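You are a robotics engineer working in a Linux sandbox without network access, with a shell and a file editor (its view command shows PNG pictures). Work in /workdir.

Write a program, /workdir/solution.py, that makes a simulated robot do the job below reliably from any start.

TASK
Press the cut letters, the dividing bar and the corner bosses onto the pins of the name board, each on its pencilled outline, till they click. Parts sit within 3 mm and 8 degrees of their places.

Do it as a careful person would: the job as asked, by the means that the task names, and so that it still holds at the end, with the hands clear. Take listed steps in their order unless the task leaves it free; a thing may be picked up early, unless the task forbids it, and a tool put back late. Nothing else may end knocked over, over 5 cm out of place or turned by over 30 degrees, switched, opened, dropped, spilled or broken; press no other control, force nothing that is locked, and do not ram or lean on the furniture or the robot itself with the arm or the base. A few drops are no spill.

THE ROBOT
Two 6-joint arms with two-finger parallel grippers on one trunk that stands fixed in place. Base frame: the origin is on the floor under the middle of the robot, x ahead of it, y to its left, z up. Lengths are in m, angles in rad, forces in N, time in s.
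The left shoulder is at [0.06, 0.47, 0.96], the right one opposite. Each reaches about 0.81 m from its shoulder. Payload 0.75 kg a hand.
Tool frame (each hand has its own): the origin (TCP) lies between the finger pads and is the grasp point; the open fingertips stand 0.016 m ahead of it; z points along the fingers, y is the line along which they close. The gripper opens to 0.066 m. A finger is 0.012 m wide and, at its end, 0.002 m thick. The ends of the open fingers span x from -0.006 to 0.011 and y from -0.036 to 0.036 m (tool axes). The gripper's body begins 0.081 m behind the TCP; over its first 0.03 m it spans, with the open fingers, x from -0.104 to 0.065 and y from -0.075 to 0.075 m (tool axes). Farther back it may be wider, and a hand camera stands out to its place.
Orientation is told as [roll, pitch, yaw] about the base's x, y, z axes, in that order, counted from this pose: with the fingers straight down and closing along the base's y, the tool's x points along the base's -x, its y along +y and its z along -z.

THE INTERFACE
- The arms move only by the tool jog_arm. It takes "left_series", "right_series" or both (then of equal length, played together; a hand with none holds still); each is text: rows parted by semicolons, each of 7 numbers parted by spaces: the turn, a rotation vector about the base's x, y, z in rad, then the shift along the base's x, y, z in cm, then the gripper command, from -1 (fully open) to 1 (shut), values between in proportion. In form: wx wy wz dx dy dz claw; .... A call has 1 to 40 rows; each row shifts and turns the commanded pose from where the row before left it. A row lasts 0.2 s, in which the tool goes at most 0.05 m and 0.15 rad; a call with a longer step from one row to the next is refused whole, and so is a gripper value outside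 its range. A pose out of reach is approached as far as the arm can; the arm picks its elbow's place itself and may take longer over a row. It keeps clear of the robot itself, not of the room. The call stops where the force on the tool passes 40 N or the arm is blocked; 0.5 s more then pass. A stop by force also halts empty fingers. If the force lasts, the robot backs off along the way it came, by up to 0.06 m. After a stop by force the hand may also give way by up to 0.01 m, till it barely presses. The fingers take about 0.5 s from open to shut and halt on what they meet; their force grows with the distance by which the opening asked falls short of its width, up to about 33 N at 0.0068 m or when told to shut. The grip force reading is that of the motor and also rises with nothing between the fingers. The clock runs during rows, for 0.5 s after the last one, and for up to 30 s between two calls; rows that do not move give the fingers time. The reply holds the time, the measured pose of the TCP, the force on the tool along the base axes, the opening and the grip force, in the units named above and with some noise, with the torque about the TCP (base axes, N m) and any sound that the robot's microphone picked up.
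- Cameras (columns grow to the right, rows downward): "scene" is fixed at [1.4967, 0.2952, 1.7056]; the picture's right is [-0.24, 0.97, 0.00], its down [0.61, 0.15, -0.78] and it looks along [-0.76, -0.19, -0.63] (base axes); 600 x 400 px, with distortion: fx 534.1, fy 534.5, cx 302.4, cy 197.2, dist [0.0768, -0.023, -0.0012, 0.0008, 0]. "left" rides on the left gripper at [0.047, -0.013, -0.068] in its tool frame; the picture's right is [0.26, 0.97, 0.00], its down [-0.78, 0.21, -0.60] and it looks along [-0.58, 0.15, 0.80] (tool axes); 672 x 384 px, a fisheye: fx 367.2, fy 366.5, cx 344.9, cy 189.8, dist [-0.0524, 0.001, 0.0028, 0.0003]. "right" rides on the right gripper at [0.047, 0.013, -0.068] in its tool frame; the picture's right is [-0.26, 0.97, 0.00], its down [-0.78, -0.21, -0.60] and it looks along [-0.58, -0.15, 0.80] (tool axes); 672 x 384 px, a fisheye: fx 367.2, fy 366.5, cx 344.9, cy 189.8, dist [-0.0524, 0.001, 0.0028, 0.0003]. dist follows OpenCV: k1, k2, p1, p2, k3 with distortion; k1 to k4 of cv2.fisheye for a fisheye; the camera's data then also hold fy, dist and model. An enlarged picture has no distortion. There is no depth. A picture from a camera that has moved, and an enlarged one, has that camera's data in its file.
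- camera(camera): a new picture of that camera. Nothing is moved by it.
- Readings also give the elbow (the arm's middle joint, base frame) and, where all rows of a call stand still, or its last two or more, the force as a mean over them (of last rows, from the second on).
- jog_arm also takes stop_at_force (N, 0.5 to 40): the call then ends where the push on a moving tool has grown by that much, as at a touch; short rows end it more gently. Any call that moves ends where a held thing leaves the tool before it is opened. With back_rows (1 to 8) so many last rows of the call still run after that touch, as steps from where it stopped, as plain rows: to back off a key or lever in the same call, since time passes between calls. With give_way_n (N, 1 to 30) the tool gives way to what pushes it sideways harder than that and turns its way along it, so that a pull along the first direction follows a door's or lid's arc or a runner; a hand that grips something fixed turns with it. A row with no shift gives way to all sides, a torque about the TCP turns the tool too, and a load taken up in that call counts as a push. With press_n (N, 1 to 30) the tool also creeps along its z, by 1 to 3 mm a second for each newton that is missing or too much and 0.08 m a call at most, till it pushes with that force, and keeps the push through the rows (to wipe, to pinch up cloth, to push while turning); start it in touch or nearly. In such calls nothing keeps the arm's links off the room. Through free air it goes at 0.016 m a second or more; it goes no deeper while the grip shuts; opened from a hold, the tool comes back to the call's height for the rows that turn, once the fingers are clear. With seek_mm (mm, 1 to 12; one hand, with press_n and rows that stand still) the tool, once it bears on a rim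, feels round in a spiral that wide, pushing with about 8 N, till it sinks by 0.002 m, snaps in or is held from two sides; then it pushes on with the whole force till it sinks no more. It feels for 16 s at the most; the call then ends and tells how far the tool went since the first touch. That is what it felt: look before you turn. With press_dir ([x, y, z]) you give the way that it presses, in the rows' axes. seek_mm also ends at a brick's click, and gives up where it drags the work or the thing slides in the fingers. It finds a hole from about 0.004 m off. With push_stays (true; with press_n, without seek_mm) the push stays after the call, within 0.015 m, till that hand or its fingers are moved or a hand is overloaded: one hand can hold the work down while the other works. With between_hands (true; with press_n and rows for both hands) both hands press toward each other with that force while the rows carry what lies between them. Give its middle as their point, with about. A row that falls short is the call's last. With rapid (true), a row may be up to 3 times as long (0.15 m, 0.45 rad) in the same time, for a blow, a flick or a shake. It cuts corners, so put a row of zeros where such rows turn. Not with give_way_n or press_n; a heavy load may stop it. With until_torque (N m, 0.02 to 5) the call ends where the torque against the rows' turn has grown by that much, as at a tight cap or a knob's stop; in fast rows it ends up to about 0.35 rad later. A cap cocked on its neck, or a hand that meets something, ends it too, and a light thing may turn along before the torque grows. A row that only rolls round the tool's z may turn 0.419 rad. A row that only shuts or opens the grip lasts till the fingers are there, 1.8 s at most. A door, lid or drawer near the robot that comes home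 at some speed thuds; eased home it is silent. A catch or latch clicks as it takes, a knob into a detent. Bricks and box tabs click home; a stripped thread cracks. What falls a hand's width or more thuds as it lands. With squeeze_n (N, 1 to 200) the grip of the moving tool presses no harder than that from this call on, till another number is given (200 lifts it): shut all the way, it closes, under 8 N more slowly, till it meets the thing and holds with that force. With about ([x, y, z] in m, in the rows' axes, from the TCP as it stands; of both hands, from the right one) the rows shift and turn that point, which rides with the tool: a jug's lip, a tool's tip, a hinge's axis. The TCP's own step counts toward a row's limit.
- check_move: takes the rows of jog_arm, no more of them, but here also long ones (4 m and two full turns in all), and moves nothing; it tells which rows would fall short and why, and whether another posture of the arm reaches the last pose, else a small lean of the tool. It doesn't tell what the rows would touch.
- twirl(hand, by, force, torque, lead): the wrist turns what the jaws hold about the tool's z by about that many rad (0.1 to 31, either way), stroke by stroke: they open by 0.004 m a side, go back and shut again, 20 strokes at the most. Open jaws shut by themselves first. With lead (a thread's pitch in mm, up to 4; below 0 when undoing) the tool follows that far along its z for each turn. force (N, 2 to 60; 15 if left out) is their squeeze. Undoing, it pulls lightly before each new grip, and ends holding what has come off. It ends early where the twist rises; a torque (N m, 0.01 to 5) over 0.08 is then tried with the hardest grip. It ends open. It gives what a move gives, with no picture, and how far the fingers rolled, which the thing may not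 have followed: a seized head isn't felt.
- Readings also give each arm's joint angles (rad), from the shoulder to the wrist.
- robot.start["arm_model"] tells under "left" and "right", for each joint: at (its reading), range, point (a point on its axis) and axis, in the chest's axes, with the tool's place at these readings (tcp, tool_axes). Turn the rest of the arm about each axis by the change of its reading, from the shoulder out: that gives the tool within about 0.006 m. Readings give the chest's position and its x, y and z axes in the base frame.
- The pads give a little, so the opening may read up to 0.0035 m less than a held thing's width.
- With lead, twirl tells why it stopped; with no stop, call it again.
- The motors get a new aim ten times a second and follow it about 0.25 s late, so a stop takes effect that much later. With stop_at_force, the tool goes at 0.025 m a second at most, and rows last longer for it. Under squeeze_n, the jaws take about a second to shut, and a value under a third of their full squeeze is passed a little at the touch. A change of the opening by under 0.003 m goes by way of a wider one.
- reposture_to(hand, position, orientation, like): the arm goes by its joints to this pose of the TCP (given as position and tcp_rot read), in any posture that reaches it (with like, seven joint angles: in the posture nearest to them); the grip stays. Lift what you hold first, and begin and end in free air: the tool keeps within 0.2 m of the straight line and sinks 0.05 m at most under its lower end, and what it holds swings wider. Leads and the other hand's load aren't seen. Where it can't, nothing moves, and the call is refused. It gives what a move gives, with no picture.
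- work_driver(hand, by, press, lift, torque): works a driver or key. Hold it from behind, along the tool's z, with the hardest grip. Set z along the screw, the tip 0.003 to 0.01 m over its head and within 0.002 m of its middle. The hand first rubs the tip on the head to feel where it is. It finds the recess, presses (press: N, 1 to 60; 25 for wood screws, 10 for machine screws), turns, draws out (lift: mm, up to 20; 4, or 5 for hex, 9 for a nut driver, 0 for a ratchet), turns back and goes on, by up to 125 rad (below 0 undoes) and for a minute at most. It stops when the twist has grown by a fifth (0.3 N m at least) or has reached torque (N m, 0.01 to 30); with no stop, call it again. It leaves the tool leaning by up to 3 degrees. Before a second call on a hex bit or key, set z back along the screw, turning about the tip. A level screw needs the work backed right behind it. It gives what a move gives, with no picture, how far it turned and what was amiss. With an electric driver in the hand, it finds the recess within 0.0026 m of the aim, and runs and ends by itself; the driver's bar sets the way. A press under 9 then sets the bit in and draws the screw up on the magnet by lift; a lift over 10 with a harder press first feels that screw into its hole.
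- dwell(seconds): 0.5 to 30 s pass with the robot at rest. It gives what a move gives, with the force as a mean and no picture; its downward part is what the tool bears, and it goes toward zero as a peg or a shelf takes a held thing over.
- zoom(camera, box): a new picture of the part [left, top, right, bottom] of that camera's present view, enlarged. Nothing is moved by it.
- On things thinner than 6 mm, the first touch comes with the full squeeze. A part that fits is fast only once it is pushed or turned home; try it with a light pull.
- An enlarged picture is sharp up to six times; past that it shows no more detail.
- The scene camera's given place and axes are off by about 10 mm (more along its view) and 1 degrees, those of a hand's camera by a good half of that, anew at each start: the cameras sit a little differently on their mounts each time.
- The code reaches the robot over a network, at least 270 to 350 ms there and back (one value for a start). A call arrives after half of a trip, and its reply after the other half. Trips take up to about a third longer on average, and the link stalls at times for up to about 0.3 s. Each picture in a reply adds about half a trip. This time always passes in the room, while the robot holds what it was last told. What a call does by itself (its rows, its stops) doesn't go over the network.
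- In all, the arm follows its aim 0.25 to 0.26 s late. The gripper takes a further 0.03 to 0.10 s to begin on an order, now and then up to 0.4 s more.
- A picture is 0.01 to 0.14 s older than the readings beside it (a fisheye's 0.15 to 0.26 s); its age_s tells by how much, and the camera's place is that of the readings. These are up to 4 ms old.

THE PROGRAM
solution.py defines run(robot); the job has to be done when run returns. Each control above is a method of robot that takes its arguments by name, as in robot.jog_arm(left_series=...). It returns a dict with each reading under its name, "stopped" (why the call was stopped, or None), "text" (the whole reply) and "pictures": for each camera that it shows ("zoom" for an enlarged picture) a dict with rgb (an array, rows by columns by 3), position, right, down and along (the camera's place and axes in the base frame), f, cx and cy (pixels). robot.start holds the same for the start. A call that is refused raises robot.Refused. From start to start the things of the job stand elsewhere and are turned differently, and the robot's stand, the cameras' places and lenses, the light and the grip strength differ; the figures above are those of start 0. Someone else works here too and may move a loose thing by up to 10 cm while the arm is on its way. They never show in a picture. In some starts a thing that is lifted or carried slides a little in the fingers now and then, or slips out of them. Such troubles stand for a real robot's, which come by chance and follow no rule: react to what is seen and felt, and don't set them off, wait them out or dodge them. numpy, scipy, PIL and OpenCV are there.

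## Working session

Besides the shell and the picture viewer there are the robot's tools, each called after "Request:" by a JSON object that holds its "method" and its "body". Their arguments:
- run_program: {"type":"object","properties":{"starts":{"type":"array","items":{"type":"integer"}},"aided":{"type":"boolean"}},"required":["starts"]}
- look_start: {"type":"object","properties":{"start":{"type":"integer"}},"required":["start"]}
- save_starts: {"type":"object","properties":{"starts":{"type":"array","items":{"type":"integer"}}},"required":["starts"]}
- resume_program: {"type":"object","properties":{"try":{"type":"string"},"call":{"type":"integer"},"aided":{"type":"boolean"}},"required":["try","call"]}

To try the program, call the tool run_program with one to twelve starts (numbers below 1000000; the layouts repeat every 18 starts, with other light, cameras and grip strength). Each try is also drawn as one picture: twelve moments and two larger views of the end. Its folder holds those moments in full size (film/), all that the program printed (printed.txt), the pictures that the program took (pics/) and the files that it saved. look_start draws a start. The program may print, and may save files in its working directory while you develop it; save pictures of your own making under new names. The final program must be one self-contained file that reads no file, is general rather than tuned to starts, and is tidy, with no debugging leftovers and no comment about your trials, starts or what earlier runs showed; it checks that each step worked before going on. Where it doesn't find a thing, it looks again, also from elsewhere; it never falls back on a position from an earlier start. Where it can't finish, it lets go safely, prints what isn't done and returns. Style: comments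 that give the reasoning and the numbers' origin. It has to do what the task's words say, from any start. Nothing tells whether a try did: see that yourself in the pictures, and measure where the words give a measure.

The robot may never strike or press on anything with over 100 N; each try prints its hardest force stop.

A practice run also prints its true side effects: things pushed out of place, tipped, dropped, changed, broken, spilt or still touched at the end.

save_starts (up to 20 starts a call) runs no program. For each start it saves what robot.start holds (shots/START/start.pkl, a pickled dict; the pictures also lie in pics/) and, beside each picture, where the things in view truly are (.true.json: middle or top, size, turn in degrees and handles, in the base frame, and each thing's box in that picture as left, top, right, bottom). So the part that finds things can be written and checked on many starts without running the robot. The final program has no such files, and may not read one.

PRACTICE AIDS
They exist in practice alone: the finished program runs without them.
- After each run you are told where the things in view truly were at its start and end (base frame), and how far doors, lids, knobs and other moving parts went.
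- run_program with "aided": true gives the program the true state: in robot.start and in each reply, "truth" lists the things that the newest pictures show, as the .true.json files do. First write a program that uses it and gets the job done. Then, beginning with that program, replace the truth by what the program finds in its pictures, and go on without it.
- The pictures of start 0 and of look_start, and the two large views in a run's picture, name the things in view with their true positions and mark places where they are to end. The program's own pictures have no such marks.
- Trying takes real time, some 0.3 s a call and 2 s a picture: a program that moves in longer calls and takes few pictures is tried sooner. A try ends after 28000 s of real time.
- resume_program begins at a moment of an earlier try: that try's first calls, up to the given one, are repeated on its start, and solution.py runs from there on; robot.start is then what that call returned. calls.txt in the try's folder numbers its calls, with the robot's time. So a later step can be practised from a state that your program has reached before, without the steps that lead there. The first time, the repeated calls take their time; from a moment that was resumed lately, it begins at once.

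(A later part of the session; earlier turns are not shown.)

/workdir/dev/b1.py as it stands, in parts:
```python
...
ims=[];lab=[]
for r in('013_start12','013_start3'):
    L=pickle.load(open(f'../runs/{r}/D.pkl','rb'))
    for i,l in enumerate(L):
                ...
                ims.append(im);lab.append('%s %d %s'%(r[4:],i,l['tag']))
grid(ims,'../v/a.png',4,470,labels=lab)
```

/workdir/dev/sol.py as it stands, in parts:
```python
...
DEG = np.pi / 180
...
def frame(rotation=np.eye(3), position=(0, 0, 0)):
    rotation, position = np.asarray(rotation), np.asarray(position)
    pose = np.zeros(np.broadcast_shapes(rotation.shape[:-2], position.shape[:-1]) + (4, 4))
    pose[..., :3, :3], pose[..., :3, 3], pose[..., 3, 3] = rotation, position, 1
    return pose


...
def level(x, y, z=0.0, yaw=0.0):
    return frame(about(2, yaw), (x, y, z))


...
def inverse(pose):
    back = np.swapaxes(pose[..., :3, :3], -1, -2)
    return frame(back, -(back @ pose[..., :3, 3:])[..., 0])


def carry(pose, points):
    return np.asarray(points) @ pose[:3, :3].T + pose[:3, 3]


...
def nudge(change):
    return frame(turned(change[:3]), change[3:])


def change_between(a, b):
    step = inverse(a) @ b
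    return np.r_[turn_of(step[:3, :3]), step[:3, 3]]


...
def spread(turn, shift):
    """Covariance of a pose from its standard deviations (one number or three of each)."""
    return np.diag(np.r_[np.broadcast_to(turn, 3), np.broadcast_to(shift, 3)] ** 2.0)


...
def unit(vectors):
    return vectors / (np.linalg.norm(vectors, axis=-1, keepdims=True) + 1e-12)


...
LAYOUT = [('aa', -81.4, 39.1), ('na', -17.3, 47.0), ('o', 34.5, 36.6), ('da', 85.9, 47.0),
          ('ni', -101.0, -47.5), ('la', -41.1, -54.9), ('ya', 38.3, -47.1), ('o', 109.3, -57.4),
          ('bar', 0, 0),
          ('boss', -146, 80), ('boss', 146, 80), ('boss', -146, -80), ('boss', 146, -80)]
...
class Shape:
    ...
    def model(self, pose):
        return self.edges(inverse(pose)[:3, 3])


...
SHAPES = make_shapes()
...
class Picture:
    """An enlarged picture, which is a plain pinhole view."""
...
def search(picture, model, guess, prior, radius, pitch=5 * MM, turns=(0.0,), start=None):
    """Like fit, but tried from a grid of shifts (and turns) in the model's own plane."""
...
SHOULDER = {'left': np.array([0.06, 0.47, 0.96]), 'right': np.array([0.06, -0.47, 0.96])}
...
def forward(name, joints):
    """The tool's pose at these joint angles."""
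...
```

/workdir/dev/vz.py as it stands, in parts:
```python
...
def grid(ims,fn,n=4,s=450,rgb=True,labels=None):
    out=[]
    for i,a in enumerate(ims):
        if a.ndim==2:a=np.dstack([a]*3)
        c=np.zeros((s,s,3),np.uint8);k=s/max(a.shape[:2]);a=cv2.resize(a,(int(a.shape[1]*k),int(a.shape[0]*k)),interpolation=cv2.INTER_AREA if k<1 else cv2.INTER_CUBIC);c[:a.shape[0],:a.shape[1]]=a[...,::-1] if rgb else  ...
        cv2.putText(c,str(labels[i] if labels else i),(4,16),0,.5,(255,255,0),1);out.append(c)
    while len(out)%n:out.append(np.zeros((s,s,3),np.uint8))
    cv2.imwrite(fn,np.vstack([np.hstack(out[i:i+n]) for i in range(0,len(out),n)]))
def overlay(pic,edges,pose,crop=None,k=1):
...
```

Request:
{"method": "run_program", "body": {"starts": [27,28,29,30,31,32,33,34,35], "aided": true}}

```text
start 27: the program ran to its end; ended at 21 s after 20 calls; force stops 0; side effects: none; picture: runs/015_start27/film.png
truly, at the start (base frame, m): name board middle [0.51, 0.095, 0.75], turned -82.0 degrees; cut letter middle [0.485, -0.238, 0.746], turned -79.0 degrees; cut letter middle [0.456, 0.34, 0.746], turned -16.0 degrees; cut letter middle [0.605, -0.22, 0.746], turned 54.0 degrees; cut letter middle [0.506, -0.125, 0.746], turned -86.0 degrees; cut letter middle [0.621, -0.129, 0.746], turned -99.0 degrees; cut letter middle [0.477, 0.542, 0.746], turned 173.0 degrees; cut letter middle [0.574, 0.332, 0.746], turned -95.0 degrees; cut letter middle [0.535, 0.446, 0.746], turned -47.0 degrees; dividing bar middle [0.535, -0.333, 0.746], turned 5.0 degrees; corner boss middle [0.429, -0.158, 0.748], turned -60.0 degrees; corner boss middle [0.414, -0.201, 0.748], turned 29.0 degrees; corner boss middle [0.447, 0.438, 0.748], turned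 -153.0 degrees; corner boss middle [0.654, 0.239, 0.748], turned 5.0 degrees; set square middle [0.693, 0.276, 0.741], turned 102.0 degrees; clip jaw middle [0.67, 0.437, 0.754], turned to -0.0 degrees (shut 0.0, open 40.0)
truly, at the end (base frame, m): name board middle [0.51, 0.095, 0.75], turned -82.0 degrees; cut letter middle [0.485, -0.238, 0.746], turned -79.0 degrees; cut letter middle [0.456, 0.34, 0.746], turned -16.0 degrees; cut letter middle [0.605, -0.22, 0.746], turned 54.0 degrees; cut letter middle [0.506, -0.125, 0.746], turned -86.0 degrees; cut letter middle [0.621, -0.129, 0.746], turned -99.0 degrees; cut letter middle [0.477, 0.542, 0.746], turned 173.0 degrees; cut letter middle [0.574, 0.332, 0.746], turned -95.0 degrees; cut letter middle [0.535, 0.446, 0.746], turned -47.0 degrees; dividing bar middle [0.535, -0.333, 0.746], turned 5.0 degrees; corner boss middle [0.429, -0.158, 0.748], turned -60.0 degrees; corner boss middle [0.414, -0.201, 0.748], turned 29.0 degrees; corner boss middle [0.447, 0.438, 0.748], turned -153.0 degrees; corner boss middle [0.654, 0.239, 0.748], turned 5.0 degrees
truly, parts that move: clip jaw turns from 0 (shut) to 40 (open) degrees: -0 at the start, -0 to -0 on the way, -0 at the end
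tiles 15 [5 3]
real 25.956690311431885

start 28: the program ran to its end; ended at 18 s after 17 calls; force stops 0; side effects: none; picture: runs/015_start28/film.png
truly, at the start (base frame, m): name board middle [0.451, 0.17, 0.75], turned -93.0 degrees; cut letter middle [0.54, -0.31, 0.746], turned 149.0 degrees; cut letter middle [0.526, 0.56, 0.746], turned -177.0 degrees; cut letter middle [0.47, -0.13, 0.746], turned 79.0 degrees; cut letter middle [0.486, -0.055, 0.746], turned -83.0 degrees; cut letter middle [0.629, 0.035, 0.746], turned 115.0 degrees; cut letter middle [0.624, 0.328, 0.747], turned -142.0 degrees; cut letter middle [0.585, 0.404, 0.746], turned 2.0 degrees; cut letter middle [0.408, 0.426, 0.746], turned -11.0 degrees; dividing bar middle [0.47, -0.239, 0.746], turned -3.0 degrees; corner boss middle [0.569, -0.101, 0.748], turned 59.0 degrees; corner boss middle [0.394, -0.042, 0.748], turned 106.0 degrees; corner boss middle [0.385, 0.512, 0.748], turned -74.0 degrees; corner boss middle [0.458, 0.467, 0.748], turned -114.0 degrees; clip jaw middle [0.62, 0.487, 0.754], turned to -0.0 degrees (shut 0.0, open 40.0); set square middle [0.644, 0.326, 0.741], turned 102.0 degrees
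truly, at the end (base frame, m): name board middle [0.451, 0.17, 0.75], turned -93.0 degrees; cut letter middle [0.54, -0.31, 0.746], turned 149.0 degrees; cut letter middle [0.526, 0.56, 0.746], turned -177.0 degrees; cut letter middle [0.47, -0.13, 0.746], turned 79.0 degrees; cut letter middle [0.486, -0.055, 0.746], turned -83.0 degrees; cut letter middle [0.629, 0.035, 0.746], turned 115.0 degrees; cut letter middle [0.624, 0.328, 0.747], turned -142.0 degrees; cut letter middle [0.585, 0.404, 0.746], turned 2.0 degrees; cut letter middle [0.408, 0.426, 0.746], turned -11.0 degrees; dividing bar middle [0.47, -0.239, 0.746], turned -3.0 degrees; corner boss middle [0.569, -0.101, 0.748], turned 59.0 degrees; corner boss middle [0.394, -0.042, 0.748], turned 106.0 degrees; corner boss middle [0.385, 0.512, 0.748], turned -74.0 degrees; corner boss middle [0.458, 0.467, 0.748], turned -114.0 degrees
truly, parts that move: clip jaw turns from 0 (shut) to 40 (open) degrees: -0 at the start, -0 to -0 on the way, -0 at the end
tiles 12 [4 3]
real 21.468838930130005

start 29: the program ran to its end; ended at 24 s after 25 calls; force stops 0; side effects: none; picture: runs/015_start29/film.png
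truly, at the start (base frame, m): name board middle [0.551, 0.123, 0.75], turned -88.0 degrees; cut letter middle [0.595, -0.173, 0.746], turned 100.0 degrees; cut letter middle [0.523, 0.489, 0.746], turned -131.0 degrees; cut letter middle [0.675, -0.17, 0.746], turned -157.0 degrees; cut letter middle [0.507, -0.115, 0.746], turned -117.0 degrees; cut letter middle [0.588, -0.399, 0.746], turned -4.0 degrees; cut letter middle [0.48, 0.359, 0.746], turned -170.0 degrees; cut letter middle [0.655, 0.351, 0.746], turned 163.0 degrees; cut letter middle [0.636, 0.517, 0.746], turned -18.0 degrees; dividing bar middle [0.6, -0.298, 0.746], turned 0.0 degrees; corner boss middle [0.653, -0.085, 0.748], turned -138.0 degrees; corner boss middle [0.477, -0.266, 0.748], turned 63.0 degrees; corner boss middle [0.575, 0.387, 0.748], turned 150.0 degrees; corner boss middle [0.46, 0.447, 0.748], turned -90.0 degrees
truly, at the end (base frame, m): name board middle [0.551, 0.123, 0.75], turned -88.0 degrees; cut letter middle [0.595, -0.173, 0.746], turned 100.0 degrees; cut letter middle [0.523, 0.489, 0.746], turned -131.0 degrees; cut letter middle [0.675, -0.17, 0.746], turned -157.0 degrees; cut letter middle [0.507, -0.115, 0.746], turned -117.0 degrees; cut letter middle [0.588, -0.399, 0.746], turned -4.0 degrees; cut letter middle [0.48, 0.359, 0.746], turned -170.0 degrees; cut letter middle [0.655, 0.351, 0.746], turned 163.0 degrees; cut letter middle [0.636, 0.517, 0.746], turned -18.0 degrees; dividing bar middle [0.6, -0.298, 0.746], turned 0.0 degrees; corner boss middle [0.653, -0.085, 0.748], turned -138.0 degrees; corner boss middle [0.477, -0.266, 0.748], turned 63.0 degrees; corner boss middle [0.575, 0.387, 0.748], turned 150.0 degrees; corner boss middle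 [0.46, 0.447, 0.748], turned -90.0 degrees
tiles 20 [5 5]
real 32.25163745880127

start 30: the program ran to its end; ended at 17 s after 17 calls; force stops 0; side effects: none; picture: runs/015_start30/film.png
truly, at the start (base frame, m): name board middle [0.443, 0.145, 0.75], turned -89.0 degrees; cut letter middle [0.394, -0.358, 0.746], turned 30.0 degrees; cut letter middle [0.556, 0.386, 0.746], turned -25.0 degrees; cut letter middle [0.577, -0.062, 0.746], turned -47.0 degrees; cut letter middle [0.332, -0.183, 0.746], turned 154.0 degrees; cut letter middle [0.416, -0.095, 0.746], turned 120.0 degrees; cut letter middle [0.469, 0.439, 0.746], turned -59.0 degrees; cut letter middle [0.366, 0.461, 0.746], turned 104.0 degrees; cut letter middle [0.434, 0.596, 0.746], turned 165.0 degrees; dividing bar middle [0.399, -0.251, 0.746], turned 1.0 degrees; corner boss middle [0.478, -0.316, 0.748], turned 73.0 degrees; corner boss middle [0.616, 0.002, 0.748], turned 84.0 degrees; corner boss middle [0.476, 0.368, 0.748], turned 150.0 degrees; corner boss middle [0.459, 0.523, 0.748], turned 8.0 degrees; clip jaw middle [0.57, 0.487, 0.754], turned to -0.0 degrees (shut 0.0, open 40.0); binder clip middle [0.575, 0.485, 0.748], turned 160.0 degrees
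truly, at the end (base frame, m): name board middle [0.443, 0.145, 0.75], turned -89.0 degrees; cut letter middle [0.394, -0.358, 0.746], turned 30.0 degrees; cut letter middle [0.556, 0.386, 0.746], turned -25.0 degrees; cut letter middle [0.577, -0.062, 0.746], turned -47.0 degrees; cut letter middle [0.332, -0.183, 0.746], turned 154.0 degrees; cut letter middle [0.416, -0.095, 0.746], turned 120.0 degrees; cut letter middle [0.469, 0.439, 0.746], turned -59.0 degrees; cut letter middle [0.366, 0.461, 0.746], turned 104.0 degrees; cut letter middle [0.434, 0.596, 0.746], turned 165.0 degrees; dividing bar middle [0.399, -0.251, 0.746], turned 1.0 degrees; corner boss middle [0.478, -0.316, 0.748], turned 73.0 degrees; corner boss middle [0.616, 0.002, 0.748], turned 84.0 degrees; corner boss middle [0.476, 0.368, 0.748], turned 150.0 degrees; corner boss middle [0.459, 0.523, 0.748], turned 8.0 degrees
truly, parts that move: clip jaw turns from 0 (shut) to 40 (open) degrees: -0 at the start, -0 to -0 on the way, -0 at the end
tiles 12 [4 3]
real 22.20785617828369

start 31: the program ran to its end; ended at 21 s after 24 calls; force stops 0; side effects: none; picture: runs/015_start31/film.png
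truly, at the start (base frame, m): name board middle [0.517, 0.097, 0.75], turned -91.0 degrees; cut letter middle [0.516, -0.403, 0.746], turned 164.0 degrees; cut letter middle [0.501, 0.352, 0.746], turned -84.0 degrees; cut letter middle [0.615, -0.202, 0.746], turned 16.0 degrees; cut letter middle [0.456, -0.131, 0.746], turned -5.0 degrees; cut letter middle [0.543, -0.161, 0.746], turned -110.0 degrees; cut letter middle [0.422, 0.422, 0.746], turned 155.0 degrees; cut letter middle [0.653, 0.334, 0.746], turned 18.0 degrees; cut letter middle [0.432, 0.354, 0.746], turned -35.0 degrees; dividing bar middle [0.557, -0.294, 0.746], turned -3.0 degrees; corner boss middle [0.519, -0.254, 0.748], turned -8.0 degrees; corner boss middle [0.456, -0.197, 0.748], turned -32.0 degrees; corner boss middle [0.485, 0.424, 0.748], turned 112.0 degrees; corner boss middle [0.563, 0.325, 0.748], turned 81.0 degrees; set square middle [0.693, 0.276, 0.741], turned 102.0 degrees; clip jaw middle [0.67, 0.437, 0.754], turned to -0.0 degrees (shut 0.0, open 40.0)
truly, at the end (base frame, m): name board middle [0.517, 0.097, 0.75], turned -91.0 degrees; cut letter middle [0.516, -0.403, 0.746], turned 164.0 degrees; cut letter middle [0.501, 0.352, 0.746], turned -84.0 degrees; cut letter middle [0.615, -0.202, 0.746], turned 16.0 degrees; cut letter middle [0.456, -0.131, 0.746], turned -5.0 degrees; cut letter middle [0.543, -0.161, 0.746], turned -110.0 degrees; cut letter middle [0.422, 0.422, 0.746], turned 155.0 degrees; cut letter middle [0.653, 0.334, 0.746], turned 18.0 degrees; cut letter middle [0.432, 0.354, 0.746], turned -35.0 degrees; dividing bar middle [0.557, -0.294, 0.746], turned -3.0 degrees; corner boss middle [0.519, -0.254, 0.748], turned -8.0 degrees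; corner boss middle [0.456, -0.197, 0.748], turned -32.0 degrees; corner boss middle [0.485, 0.424, 0.748], turned 112.0 degrees; corner boss middle [0.563, 0.325, 0.748], turned 81.0 degrees
truly, parts that move: clip jaw turns from 0 (shut) to 40 (open) degrees: -0 at the start, -0 to -0 on the way, -0 at the end
tiles 19 [5 4]
real 28.892476558685303

start 32: the program ran to its end; ended at 21 s after 20 calls; force stops 0; side effects: none; picture: runs/015_start32/film.png
truly, at the start (base frame, m): name board middle [0.466, 0.134, 0.75], turned -90.0 degrees; cut letter middle [0.406, -0.142, 0.746], turned -3.0 degrees; cut letter middle [0.401, 0.518, 0.746], turned -147.0 degrees; cut letter middle [0.438, -0.349, 0.746], turned -50.0 degrees; cut letter middle [0.408, -0.078, 0.746], turned -81.0 degrees; cut letter middle [0.537, -0.098, 0.746], turned -92.0 degrees; cut letter middle [0.489, 0.599, 0.746], turned 82.0 degrees; cut letter middle [0.657, 0.383, 0.746], turned -180.0 degrees; cut letter middle [0.653, 0.303, 0.748], turned -66.0 degrees; dividing bar middle [0.464, -0.243, 0.746], turned -2.0 degrees; corner boss middle [0.436, -0.193, 0.748], turned -42.0 degrees; corner boss middle [0.641, -0.311, 0.748], turned -33.0 degrees; corner boss middle [0.548, 0.445, 0.748], turned 157.0 degrees; corner boss middle [0.503, 0.457, 0.748], turned 96.0 degrees; set square middle [0.673, 0.328, 0.741], turned 92.0 degrees; paper weight middle [0.715, 0.165, 0.763], turned 90.0 degrees
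truly, at the end (base frame, m): name board middle [0.466, 0.134, 0.75], turned -90.0 degrees; cut letter middle [0.406, -0.142, 0.746], turned -3.0 degrees; cut letter middle [0.401, 0.518, 0.746], turned -147.0 degrees; cut letter middle [0.438, -0.349, 0.746], turned -50.0 degrees; cut letter middle [0.408, -0.078, 0.746], turned -81.0 degrees; cut letter middle [0.537, -0.098, 0.746], turned -92.0 degrees; cut letter middle [0.489, 0.599, 0.746], turned 82.0 degrees; cut letter middle [0.657, 0.383, 0.746], turned -180.0 degrees; cut letter middle [0.653, 0.303, 0.748], turned -66.0 degrees; dividing bar middle [0.464, -0.243, 0.746], turned -2.0 degrees; corner boss middle [0.436, -0.193, 0.748], turned -42.0 degrees; corner boss middle [0.641, -0.311, 0.748], turned -33.0 degrees; corner boss middle [0.548, 0.445, 0.748], turned 157.0 degrees; corner boss middle [0.503, 0.457, 0.748], turned 96.0 degrees
tiles 15 [5 3]
real 25.716156244277954

start 33: the program ran to its end; ended at 20 s after 17 calls; force stops 0; side effects: none; picture: runs/015_start33/film.png
truly, at the start (base frame, m): name board middle [0.583, 0.084, 0.75], turned -94.0 degrees; cut letter middle [0.554, -0.243, 0.746], turned -76.0 degrees; cut letter middle [0.739, 0.345, 0.746], turned 174.0 degrees; cut letter middle [0.636, -0.211, 0.746], turned 55.0 degrees; cut letter middle [0.474, -0.152, 0.746], turned -82.0 degrees; cut letter middle [0.669, -0.136, 0.746], turned -94.0 degrees; cut letter middle [0.54, 0.416, 0.746], turned -68.0 degrees; cut letter middle [0.625, 0.361, 0.746], turned 94.0 degrees; cut letter middle [0.486, 0.34, 0.746], turned -75.0 degrees; dividing bar middle [0.618, -0.319, 0.746], turned -2.0 degrees; corner boss middle [0.461, -0.291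, 0.748], turned 95.0 degrees; corner boss middle [0.621, -0.279, 0.748], turned -49.0 degrees; corner boss middle [0.597, 0.437, 0.748], turned -162.0 degrees; corner boss middle [0.465, 0.449, 0.748], turned 112.0 degrees; clip jaw middle [0.72, 0.437, 0.754], turned to -0.0 degrees (shut 0.0, open 40.0); binder clip middle [0.725, 0.435, 0.748], turned 160.0 degrees
truly, at the end (base frame, m): name board middle [0.583, 0.084, 0.75], turned -94.0 degrees; cut letter middle [0.554, -0.243, 0.746], turned -76.0 degrees; cut letter middle [0.739, 0.345, 0.746], turned 174.0 degrees; cut letter middle [0.636, -0.211, 0.746], turned 55.0 degrees; cut letter middle [0.474, -0.152, 0.746], turned -82.0 degrees; cut letter middle [0.669, -0.136, 0.746], turned -94.0 degrees; cut letter middle [0.54, 0.416, 0.746], turned -68.0 degrees; cut letter middle [0.625, 0.361, 0.746], turned 94.0 degrees; cut letter middle [0.486, 0.34, 0.746], turned -75.0 degrees; dividing bar middle [0.618, -0.319, 0.746], turned -2.0 degrees; corner boss middle [0.461, -0.291, 0.748], turned 95.0 degrees; corner boss middle [0.621, -0.279, 0.748], turned -49.0 degrees; corner boss middle [0.597, 0.437, 0.748], turned -162.0 degrees; corner boss middle [0.465, 0.449, 0.748], turned 112.0 degrees
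truly, parts that move: clip jaw turns from 0 (shut) to 40 (open) degrees: -0 at the start, -0 to -0 on the way, -0 at the end
tiles 12 [4 3]
real 24.891404151916504

start 34: the program ran to its end; ended at 19 s after 16 calls; force stops 0; side effects: none; picture: runs/015_start34/film.png
truly, at the start (base frame, m): name board middle [0.52, 0.137, 0.75], turned -85.0 degrees; cut letter middle [0.481, -0.34, 0.746], turned 36.0 degrees; cut letter middle [0.455, 0.613, 0.746], turned 147.0 degrees; cut letter middle [0.504, -0.251, 0.746], turned -8.0 degrees; cut letter middle [0.419, -0.083, 0.746], turned -85.0 degrees; cut letter middle [0.536, -0.091, 0.746], turned -139.0 degrees; cut letter middle [0.401, 0.356, 0.746], turned -77.0 degrees; cut letter middle [0.588, 0.376, 0.746], turned 20.0 degrees; cut letter middle [0.39, 0.489, 0.746], turned -122.0 degrees; dividing bar middle [0.37, -0.222, 0.746], turned -113.0 degrees; corner boss middle [0.363, 0.01, 0.748], turned -12.0 degrees; corner boss middle [0.362, -0.09, 0.748], turned 24.0 degrees; corner boss middle [0.499, 0.481, 0.748], turned -150.0 degrees; corner boss middle [0.505, 0.348, 0.748], turned 48.0 degrees; set square middle [0.643, 0.326, 0.741], turned 102.0 degrees; clip jaw middle [0.62, 0.487, 0.754], turned to -0.0 degrees (shut 0.0, open 40.0)
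truly, at the end (base frame, m): name board middle [0.52, 0.137, 0.75], turned -85.0 degrees; cut letter middle [0.481, -0.34, 0.746], turned 36.0 degrees; cut letter middle [0.455, 0.613, 0.746], turned 147.0 degrees; cut letter middle [0.504, -0.251, 0.746], turned -8.0 degrees; cut letter middle [0.419, -0.083, 0.746], turned -85.0 degrees; cut letter middle [0.536, -0.091, 0.746], turned -139.0 degrees; cut letter middle [0.401, 0.356, 0.746], turned -77.0 degrees; cut letter middle [0.588, 0.376, 0.746], turned 20.0 degrees; cut letter middle [0.39, 0.489, 0.746], turned -122.0 degrees; dividing bar middle [0.37, -0.222, 0.746], turned -113.0 degrees; corner boss middle [0.363, 0.01, 0.748], turned -12.0 degrees; corner boss middle [0.362, -0.09, 0.748], turned 24.0 degrees; corner boss middle [0.499, 0.481, 0.748], turned -150.0 degrees; corner boss middle [0.505, 0.348, 0.748], turned 48.0 degrees
truly, parts that move: clip jaw turns from 0 (shut) to 40 (open) degrees: -0 at the start, -0 to -0 on the way, -0 at the end
tiles 11 [4 3]
real 23.59729528427124

start 35: the program ran to its end; ended at 21 s after 23 calls; force stops 0; side effects: none; picture: runs/015_start35/film.png
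truly, at the start (base frame, m): name board middle [0.465, 0.184, 0.75], turned -93.0 degrees; cut letter middle [0.455, -0.115, 0.746], turned -96.0 degrees; cut letter middle [0.484, 0.491, 0.746], turned -116.0 degrees; cut letter middle [0.366, -0.078, 0.746], turned -106.0 degrees; cut letter middle [0.451, -0.038, 0.746], turned -98.0 degrees; cut letter middle [0.625, 0.046, 0.746], turned -106.0 degrees; cut letter middle [0.379, 0.559, 0.746], turned 140.0 degrees; cut letter middle [0.475, 0.606, 0.746], turned -49.0 degrees; cut letter middle [0.37, 0.489, 0.746], turned -55.0 degrees; dividing bar middle [0.496, -0.26, 0.746], turned 174.0 degrees; corner boss middle [0.532, -0.011, 0.748], turned 164.0 degrees; corner boss middle [0.591, -0.16, 0.748], turned 105.0 degrees; corner boss middle [0.498, 0.382, 0.748], turned -165.0 degrees; corner boss middle [0.466, 0.423, 0.748], turned -84.0 degrees; set square middle [0.643, 0.376, 0.741], turned 102.0 degrees; clip jaw middle [0.62, 0.537, 0.754], turned to -0.0 degrees (shut 0.0, open 40.0)
truly, at the end (base frame, m): name board middle [0.465, 0.184, 0.75], turned -93.0 degrees; cut letter middle [0.455, -0.115, 0.746], turned -96.0 degrees; cut letter middle [0.484, 0.491, 0.746], turned -116.0 degrees; cut letter middle [0.366, -0.078, 0.746], turned -106.0 degrees; cut letter middle [0.451, -0.038, 0.746], turned -98.0 degrees; cut letter middle [0.625, 0.046, 0.746], turned -106.0 degrees; cut letter middle [0.379, 0.559, 0.746], turned 140.0 degrees; cut letter middle [0.475, 0.606, 0.746], turned -49.0 degrees; cut letter middle [0.37, 0.489, 0.746], turned -55.0 degrees; dividing bar middle [0.496, -0.26, 0.746], turned 174.0 degrees; corner boss middle [0.532, -0.011, 0.748], turned 164.0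 degrees; corner boss middle [0.591, -0.16, 0.748], turned 105.0 degrees; corner boss middle [0.498, 0.382, 0.748], turned -165.0 degrees; corner boss middle [0.466, 0.423, 0.748], turned -84.0 degrees
truly, parts that move: clip jaw turns from 0 (shut) to 40 (open) degrees: -0 at the start, -0 to -0 on the way, -0 at the end
tiles 18 [5 4]
real 30.21852207183838
```

```bash
cd /workdir/dev; cat > b2.py <<'E'
import pickle,sys,glob,json
from sol import *;from vz import *
L=[l for l in pickle.load(open('../runs/014_start21/D.pkl','rb')) if l['tag']=='boss'];o=[];o2=[]
for l in L:
    p=Picture(l['pic']);g=inverse(l['C'])@level(*l['c'][:2],.74);sh=SHAPES['boss']
    f=search(p,sh.model,g,spread(.1*DEG,[.01,.01,.002]),.015);print(f.share,change_between(g,f.pose)[3:]*1e3,np.degrees(np.arccos(unit(inverse(f.pose)[:3,3])[2])))
    o.append(overlay(p,sh.model(f.pose),f.pose,40))
grid(o,'../v/a.png',2,700)
E
python3 b2.py
```

```text
0.6675173634782121 [-10.18680028   1.23012776  -1.92065152] 8.569558766618481
0.5473452387294592 [-10.41434891   0.52695478   3.89940143] 25.630980649534358
0.5398832217798863 [-8.91843781 -0.22948297  6.56353287] 56.906191450984224
0.5627785049129311 [-9.98986217 -1.17172285  6.03474896] 66.66171589543859
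```

View /workdir/v/a.png

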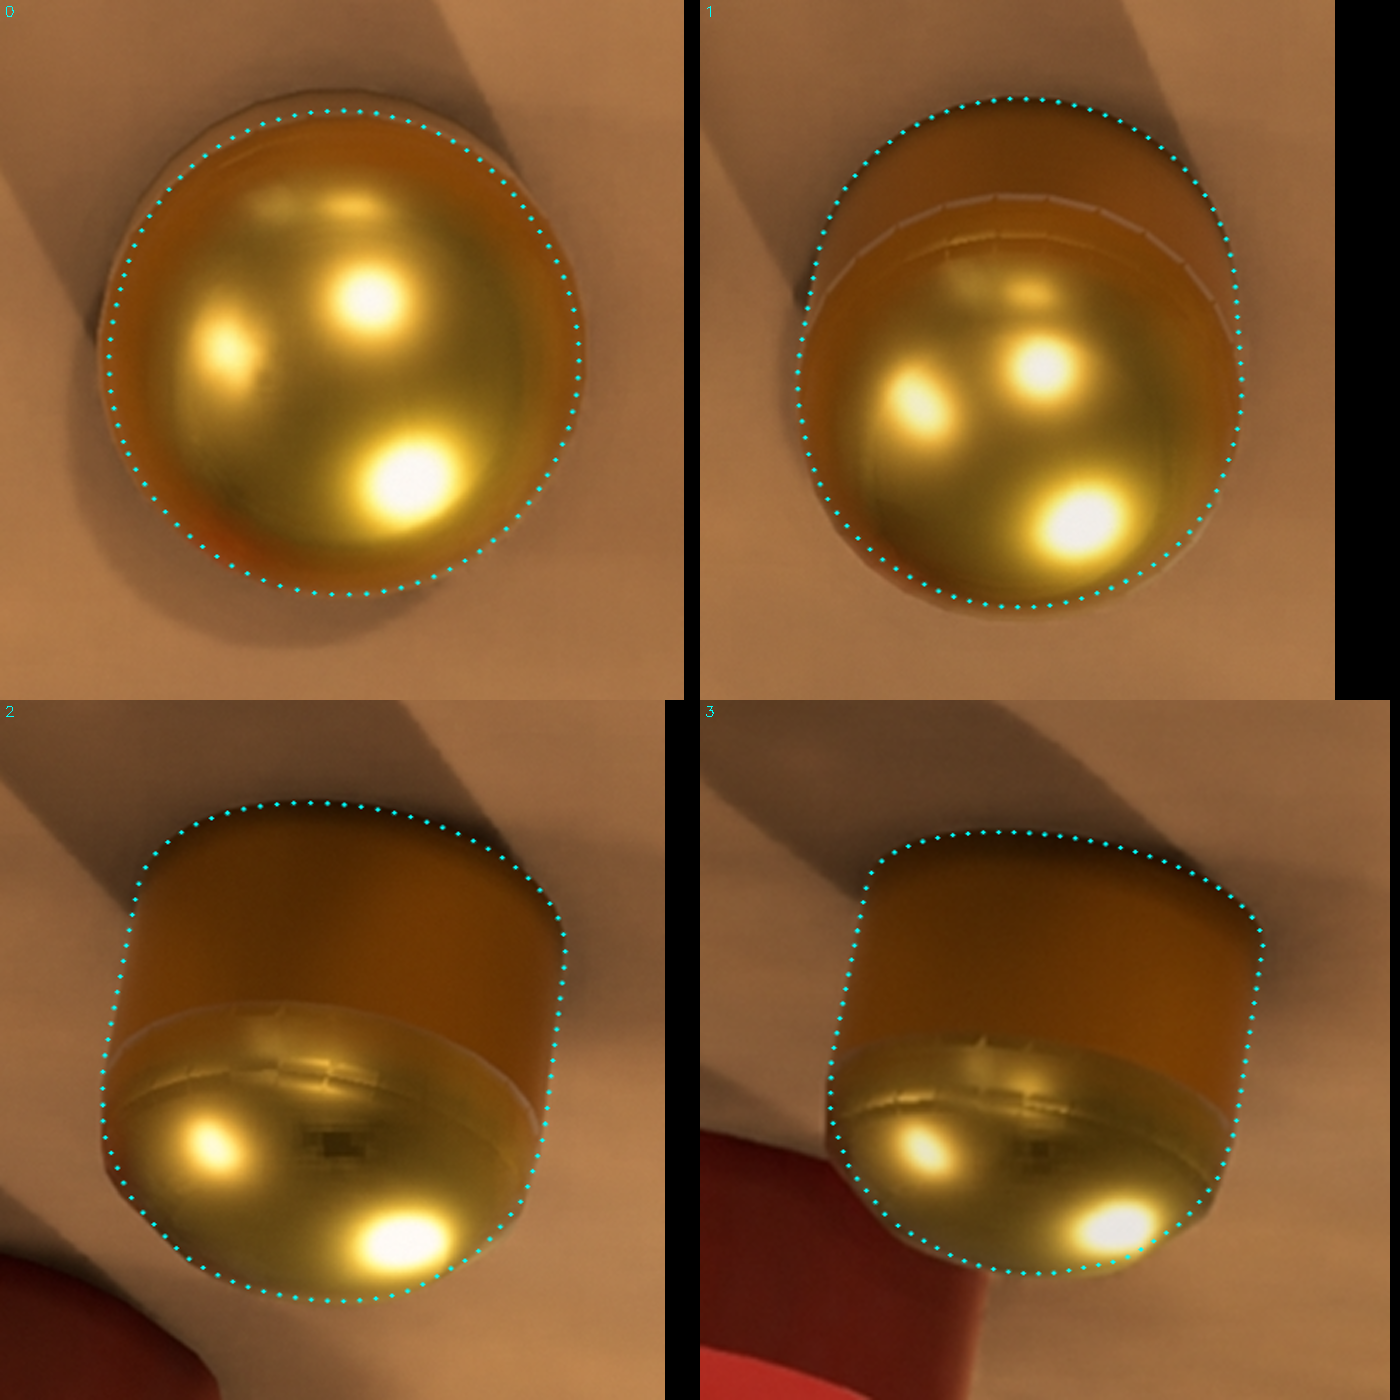

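```bash
cd /workdir/dev
cat > c1.py <<'E'
import pickle,sys,json
from sol import *
from scipy.optimize import least_squares
np.set_printoptions(suppress=True,linewidth=200,precision=1)
for r,lay,order in(('013_start3',3,(8,6,12,2)),('012_start10',10,(8,6,2)),('013_start12',12,(8,6,12,2))):
    L=pickle.load(open(f'../runs/{r}/D.pkl','rb'));tr=json.load(open(f'../shots/{lay}/pics/000_scene.true.json'))['things']
    obs=[];k=0;B=level(*tr[0]['centre'][:2],.752,tr[0]['yaw']*DEG);first=True
    for l in L:
        if l['tag']=='cal':
            obs.append(('f',l,l['fits'][0][1]))
            if not(lay==3 and l is L[0]):obs.append(('b',l,l['fits'][1][1]))
        if l['tag']=='pick':
            t=tr[order[k]];k+=1
            if 'boss' not in t['name']:obs.append(('p',l,l['fits'][0][1],level(*t['centre'][:2],.74,t['yaw']*DEG)))
        if l['tag']=='place':obs.append(('b' if k==1 and first else 'z',l,l['fits'][1][1]));first=False
    for extra in(0,1):
      def res(x,show=False):
        out=[x[:6]/.05,x[6:9]/.01,x[9:12]/.004,x[12:15]/.001,x[15:16]/.008,x[16:19]/.005,x[19:22]/.01]
        base=nudge(np.r_[x[19:22],x[16:19]]*extra);S=frame(position=SHOULDER['left'])
        for o in obs:
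            l=o[1];M=l['mount']@nudge(x[6:12]);C=S@base@inverse(S)@forward('left',l['joints']+x[:6])@M
            if o[0]=='f':e=change_between(np.eye(4),M@o[2]);w=[.003]*3+[.0003]*3
            elif o[0]=='p':e=change_between(o[3],C@o[2]);w=[.01]*3+[.0008]*3
            else:
                Bx=B@level(*x[12:16]);T=C@o[2];spot=frame(position=carry(inverse(T),C[:3,3])*[1,1,0]);e=change_between(Bx@spot,T@spot);w=[.003]*3+[.0005]*3
                if o[0]=='z':e=e*[1,1,0,0,0,1]
            out.append(e/w)
            if show and o[0]!='f' and (o[0]!='z' or l is L[-2] or l is L[-4]):print('  ',o[0],e*1e3)
        return np.concatenate(out)
      s=least_squares(res,np.zeros(22),x_scale=.01);print(r,extra,'cost %.0f'%s.cost,s.x*1e3);res(s.x,True)
E
python3 c1.py
```

```text
013_start3 0 cost 164 [-40.7   7.3 -24.7 102.6  64.9 -18.5  -4.1  12.5   4.6   1.    6.4  -2.5   2.8  -2.4  -0.    3.9   0.    0.    0.    0.    0.    0. ]
   b [ 5.6 -1.4  2.2 -0.3  2.4  1.1]
   b [ 0.1  2.5  4.8  1.3 -1.8 -0.1]
   p [-6.6 10.5 11.3  0.5  5.2  2.4]
   b [ 1.6  2.8 -1.5 -0.3 -1.1 -1.8]
   p [-7.8 -0.4 10.  -1.3 -0.6  1.7]
   p [  0.2 -11.2  17.   -1.6   3.8   1.4]
   z [ 1.5  5.  -0.   0.   0.  -0.6]
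   z [ 3.   5.2  0.   0.   0.  -0.4]
013_start3 1 cost 56 [-31.3  -0.2  -9.8  92.8  59.  -13.5  -1.1   9.7   2.6   1.1   6.5  -2.7   0.7   0.3   0.4   0.2   7.7   3.3  -0.8  -8.8   2.9   1.3]
   b [ 1.7 -0.   0.2 -0.6  0.5 -0.2]
   b [ 0.   3.  -1.   0.7 -0.7  0.3]
   p [-3.4 20.9  2.7  0.1  1.6 -0.5]
   b [ 2.4  1.5 -1.1  0.1  0.2 -0.6]
   p [-13.6   3.8   1.6  -0.    0.1   0.2]
   p [ 5.8 -9.7 11.  -0.9 -0.8  0.1]
   z [ 0.3  1.8 -0.   0.   0.  -0.2]
   z [ 0.8  1.6 -0.   0.   0.  -0.1]
012_start10 0 cost 348 [  33.    21.9  -35.1 -102.2   77.   100.4   -9.8    6.    -4.3   -4.9    5.9   -6.9    4.3   -6.5    0.4  -17.4    0.     0.     0.     0.     0.     0. ]
   b [11.7  1.7 11.9  0.5  0.9  2. ]
   b [  4.5 -14.2  -9.2   1.2  -0.    1.1]
   b [ 2.3 -3.5  4.7  1.2 -1.7  0.9]
   p [ -1.7   2.2 -10.3  -4.7   3.2  -2.5]
   b [ 8.9 -7.3 -5.7 -1.8 -0.7 -0.7]
   p [31.  28.5 -4.1  6.3 -5.2  0.2]
   p [-4.8 -4.2 -4.6  7.6 -3.9 -4.1]
   z [ 4.3 -8.3 -0.  -0.  -0.  -0.3]
   z [  5.3 -11.5  -0.    0.   -0.   -0.6]
012_start10 1 cost 57 [ 26.4   4.8  -0.3 -93.3  62.2 105.5  -7.2   6.4  -3.9  -4.5   5.7  -6.6   1.4   0.5   0.    0.3  12.   -4.8   1.8   7.9  -2.6  -1.1]
   b [ 2.4  2.4  2.5  0.  -0.   0.3]
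   b [-1.8 -2.9 -2.3 -0.6 -0.5  0.5]
   b [-1.5  1.5 -0.6  1.1 -0.6  0.4]
   p [ 2.8  8.6 11.8 -0.5  0.8 -0.4]
   b [ 0.7 -0.1 -6.6 -0.1  1.3 -0.6]
   p [30.3 24.9  3.4  0.9 -0.5  0.7]
   p [-5.1 -5.9  8.1 -0.8 -0.3 -0.4]
   z [-0.7 -1.7 -0.  -0.  -0.   0.1]
   z [-0.2 -3.4 -0.   0.  -0.   0. ]
013_start12 0 cost 47 [  7.6   3.   -6.4 -23.3  14.5  40.5  10.6  -3.9 -12.9  -0.7   4.5  -4.8   1.4  -2.    0.6   2.6   0.    0.    0.    0.    0.    0. ]
   b [ 0.4 -1.   2.3 -0.4 -0.   0.2]
   b [-1.5 -4.9 -5.6 -0.6  0.  -0.1]
   b [-1.4 -3.   1.1  0.9 -0.3  0.4]
   p [  4.2 -12.5 -13.9   2.1  -2.2  -1.4]
   b [-1.  -0.3  2.   0.4 -0.2  0.4]
   p [ -8.8  -8.3 -16.3  -2.1  -0.   -0.3]
   z [-0.4 -1.8 -0.  -0.  -0.  -0.5]
   p [ 10.7 -11.2  -4.9  -0.3  -2.   -0.1]
013_start12 1 cost 23 [  3.5  -1.3   3.6 -20.9  11.5  41.4  11.1  -3.2 -12.5  -0.8   4.6  -4.7   0.3   0.1   0.3   8.1   2.4  -2.2  -1.    1.3  -4.2  -0.1]
   b [ 0.6 -0.4  1.3 -0.5 -0.2 -0.3]
   b [-1.7 -2.2 -3.2 -0.8 -0.  -0.4]
   b [ 0.2 -1.5  0.8  1.2  0.   0.3]
   p [  5.4 -11.   -7.    0.8  -0.6  -0.7]
   b [-0.3  1.5  0.8  0.1  0.3 -0.3]
   p [-8.5 -8.6 -9.7 -0.8  0.5  0.3]
   z [-0.3 -0.7 -0.  -0.  -0.   0. ]
   p [ 11.7 -12.2  -0.5   1.   -1.1   0.3]
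```

```bash
cd /workdir/dev
python3 - <<'E'
import pickle,glob,numpy as np
L=pickle.load(open('../runs/014_start18/D.pkl','rb'))
for l in L[:4]:print({k:(np.round(v,3).tolist() if k!='rgb' and not isinstance(v,str) else (v.shape if k=='rgb' else v)) for k,v in l['pic'].items()})
from vz import *
ims=[];lab=[]
for f in sorted(glob.glob('../runs/01[45]*/D.pkl')):
    ims.append(pickle.load(open(f,'rb'))[0]['pic']['rgb']);lab.append(f[-8:-6])
ims=[cv2.putText(cv2.resize(i[...,::-1],(480,320),interpolation=cv2.INTER_AREA),t,(4,16),0,.6,(255,255,0),2) for i,t in zip(ims,lab)]+[np.zeros((320,480,3),np.uint8)]*2
cv2.imwrite('../v/a.png',np.vstack([np.hstack(ims[i:i+4]) for i in range(0,20,4)]))
E
```

```text
{'position': [0.958, 0.346, 1.692], 'right': [-0.501, 0.865, 0.0], 'down': [0.721, 0.418, -0.553], 'along': [-0.479, -0.277, -0.833], 'f': 407.7, 'cx': 302.4, 'cy': 197.2, 'fy': 408.1, 'dist': [0.077, -0.023, -0.001, 0.001, 0.0], 'model': 'radial', 'age_s': 0.028, 'rgb': (400, 600, 3)}
{'position': [0.958, 0.346, 1.692], 'right': [-0.501, 0.865, 0.0], 'down': [0.721, 0.418, -0.553], 'along': [-0.479, -0.277, -0.833], 'f': 1737.0, 'cx': 1271.7, 'cy': 580.6, 'age_s': 0.04, 'rgb': (396, 600, 3)}
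{'position': [0.958, 0.346, 1.692], 'right': [-0.501, 0.865, 0.0], 'down': [0.721, 0.418, -0.553], 'along': [-0.479, -0.277, -0.833], 'f': 1777.1, 'cx': 1296.8, 'cy': 237.0, 'age_s': 0.035, 'rgb': (396, 600, 3)}
{'position': [0.958, 0.346, 1.692], 'right': [-0.501, 0.865, 0.0], 'down': [0.721, 0.418, -0.553], 'along': [-0.479, -0.277, -0.833], 'f': 1796.2, 'cx': 1308.5, 'cy': -119.5, 'age_s': 0.037, 'rgb': (396, 600, 3)}
```

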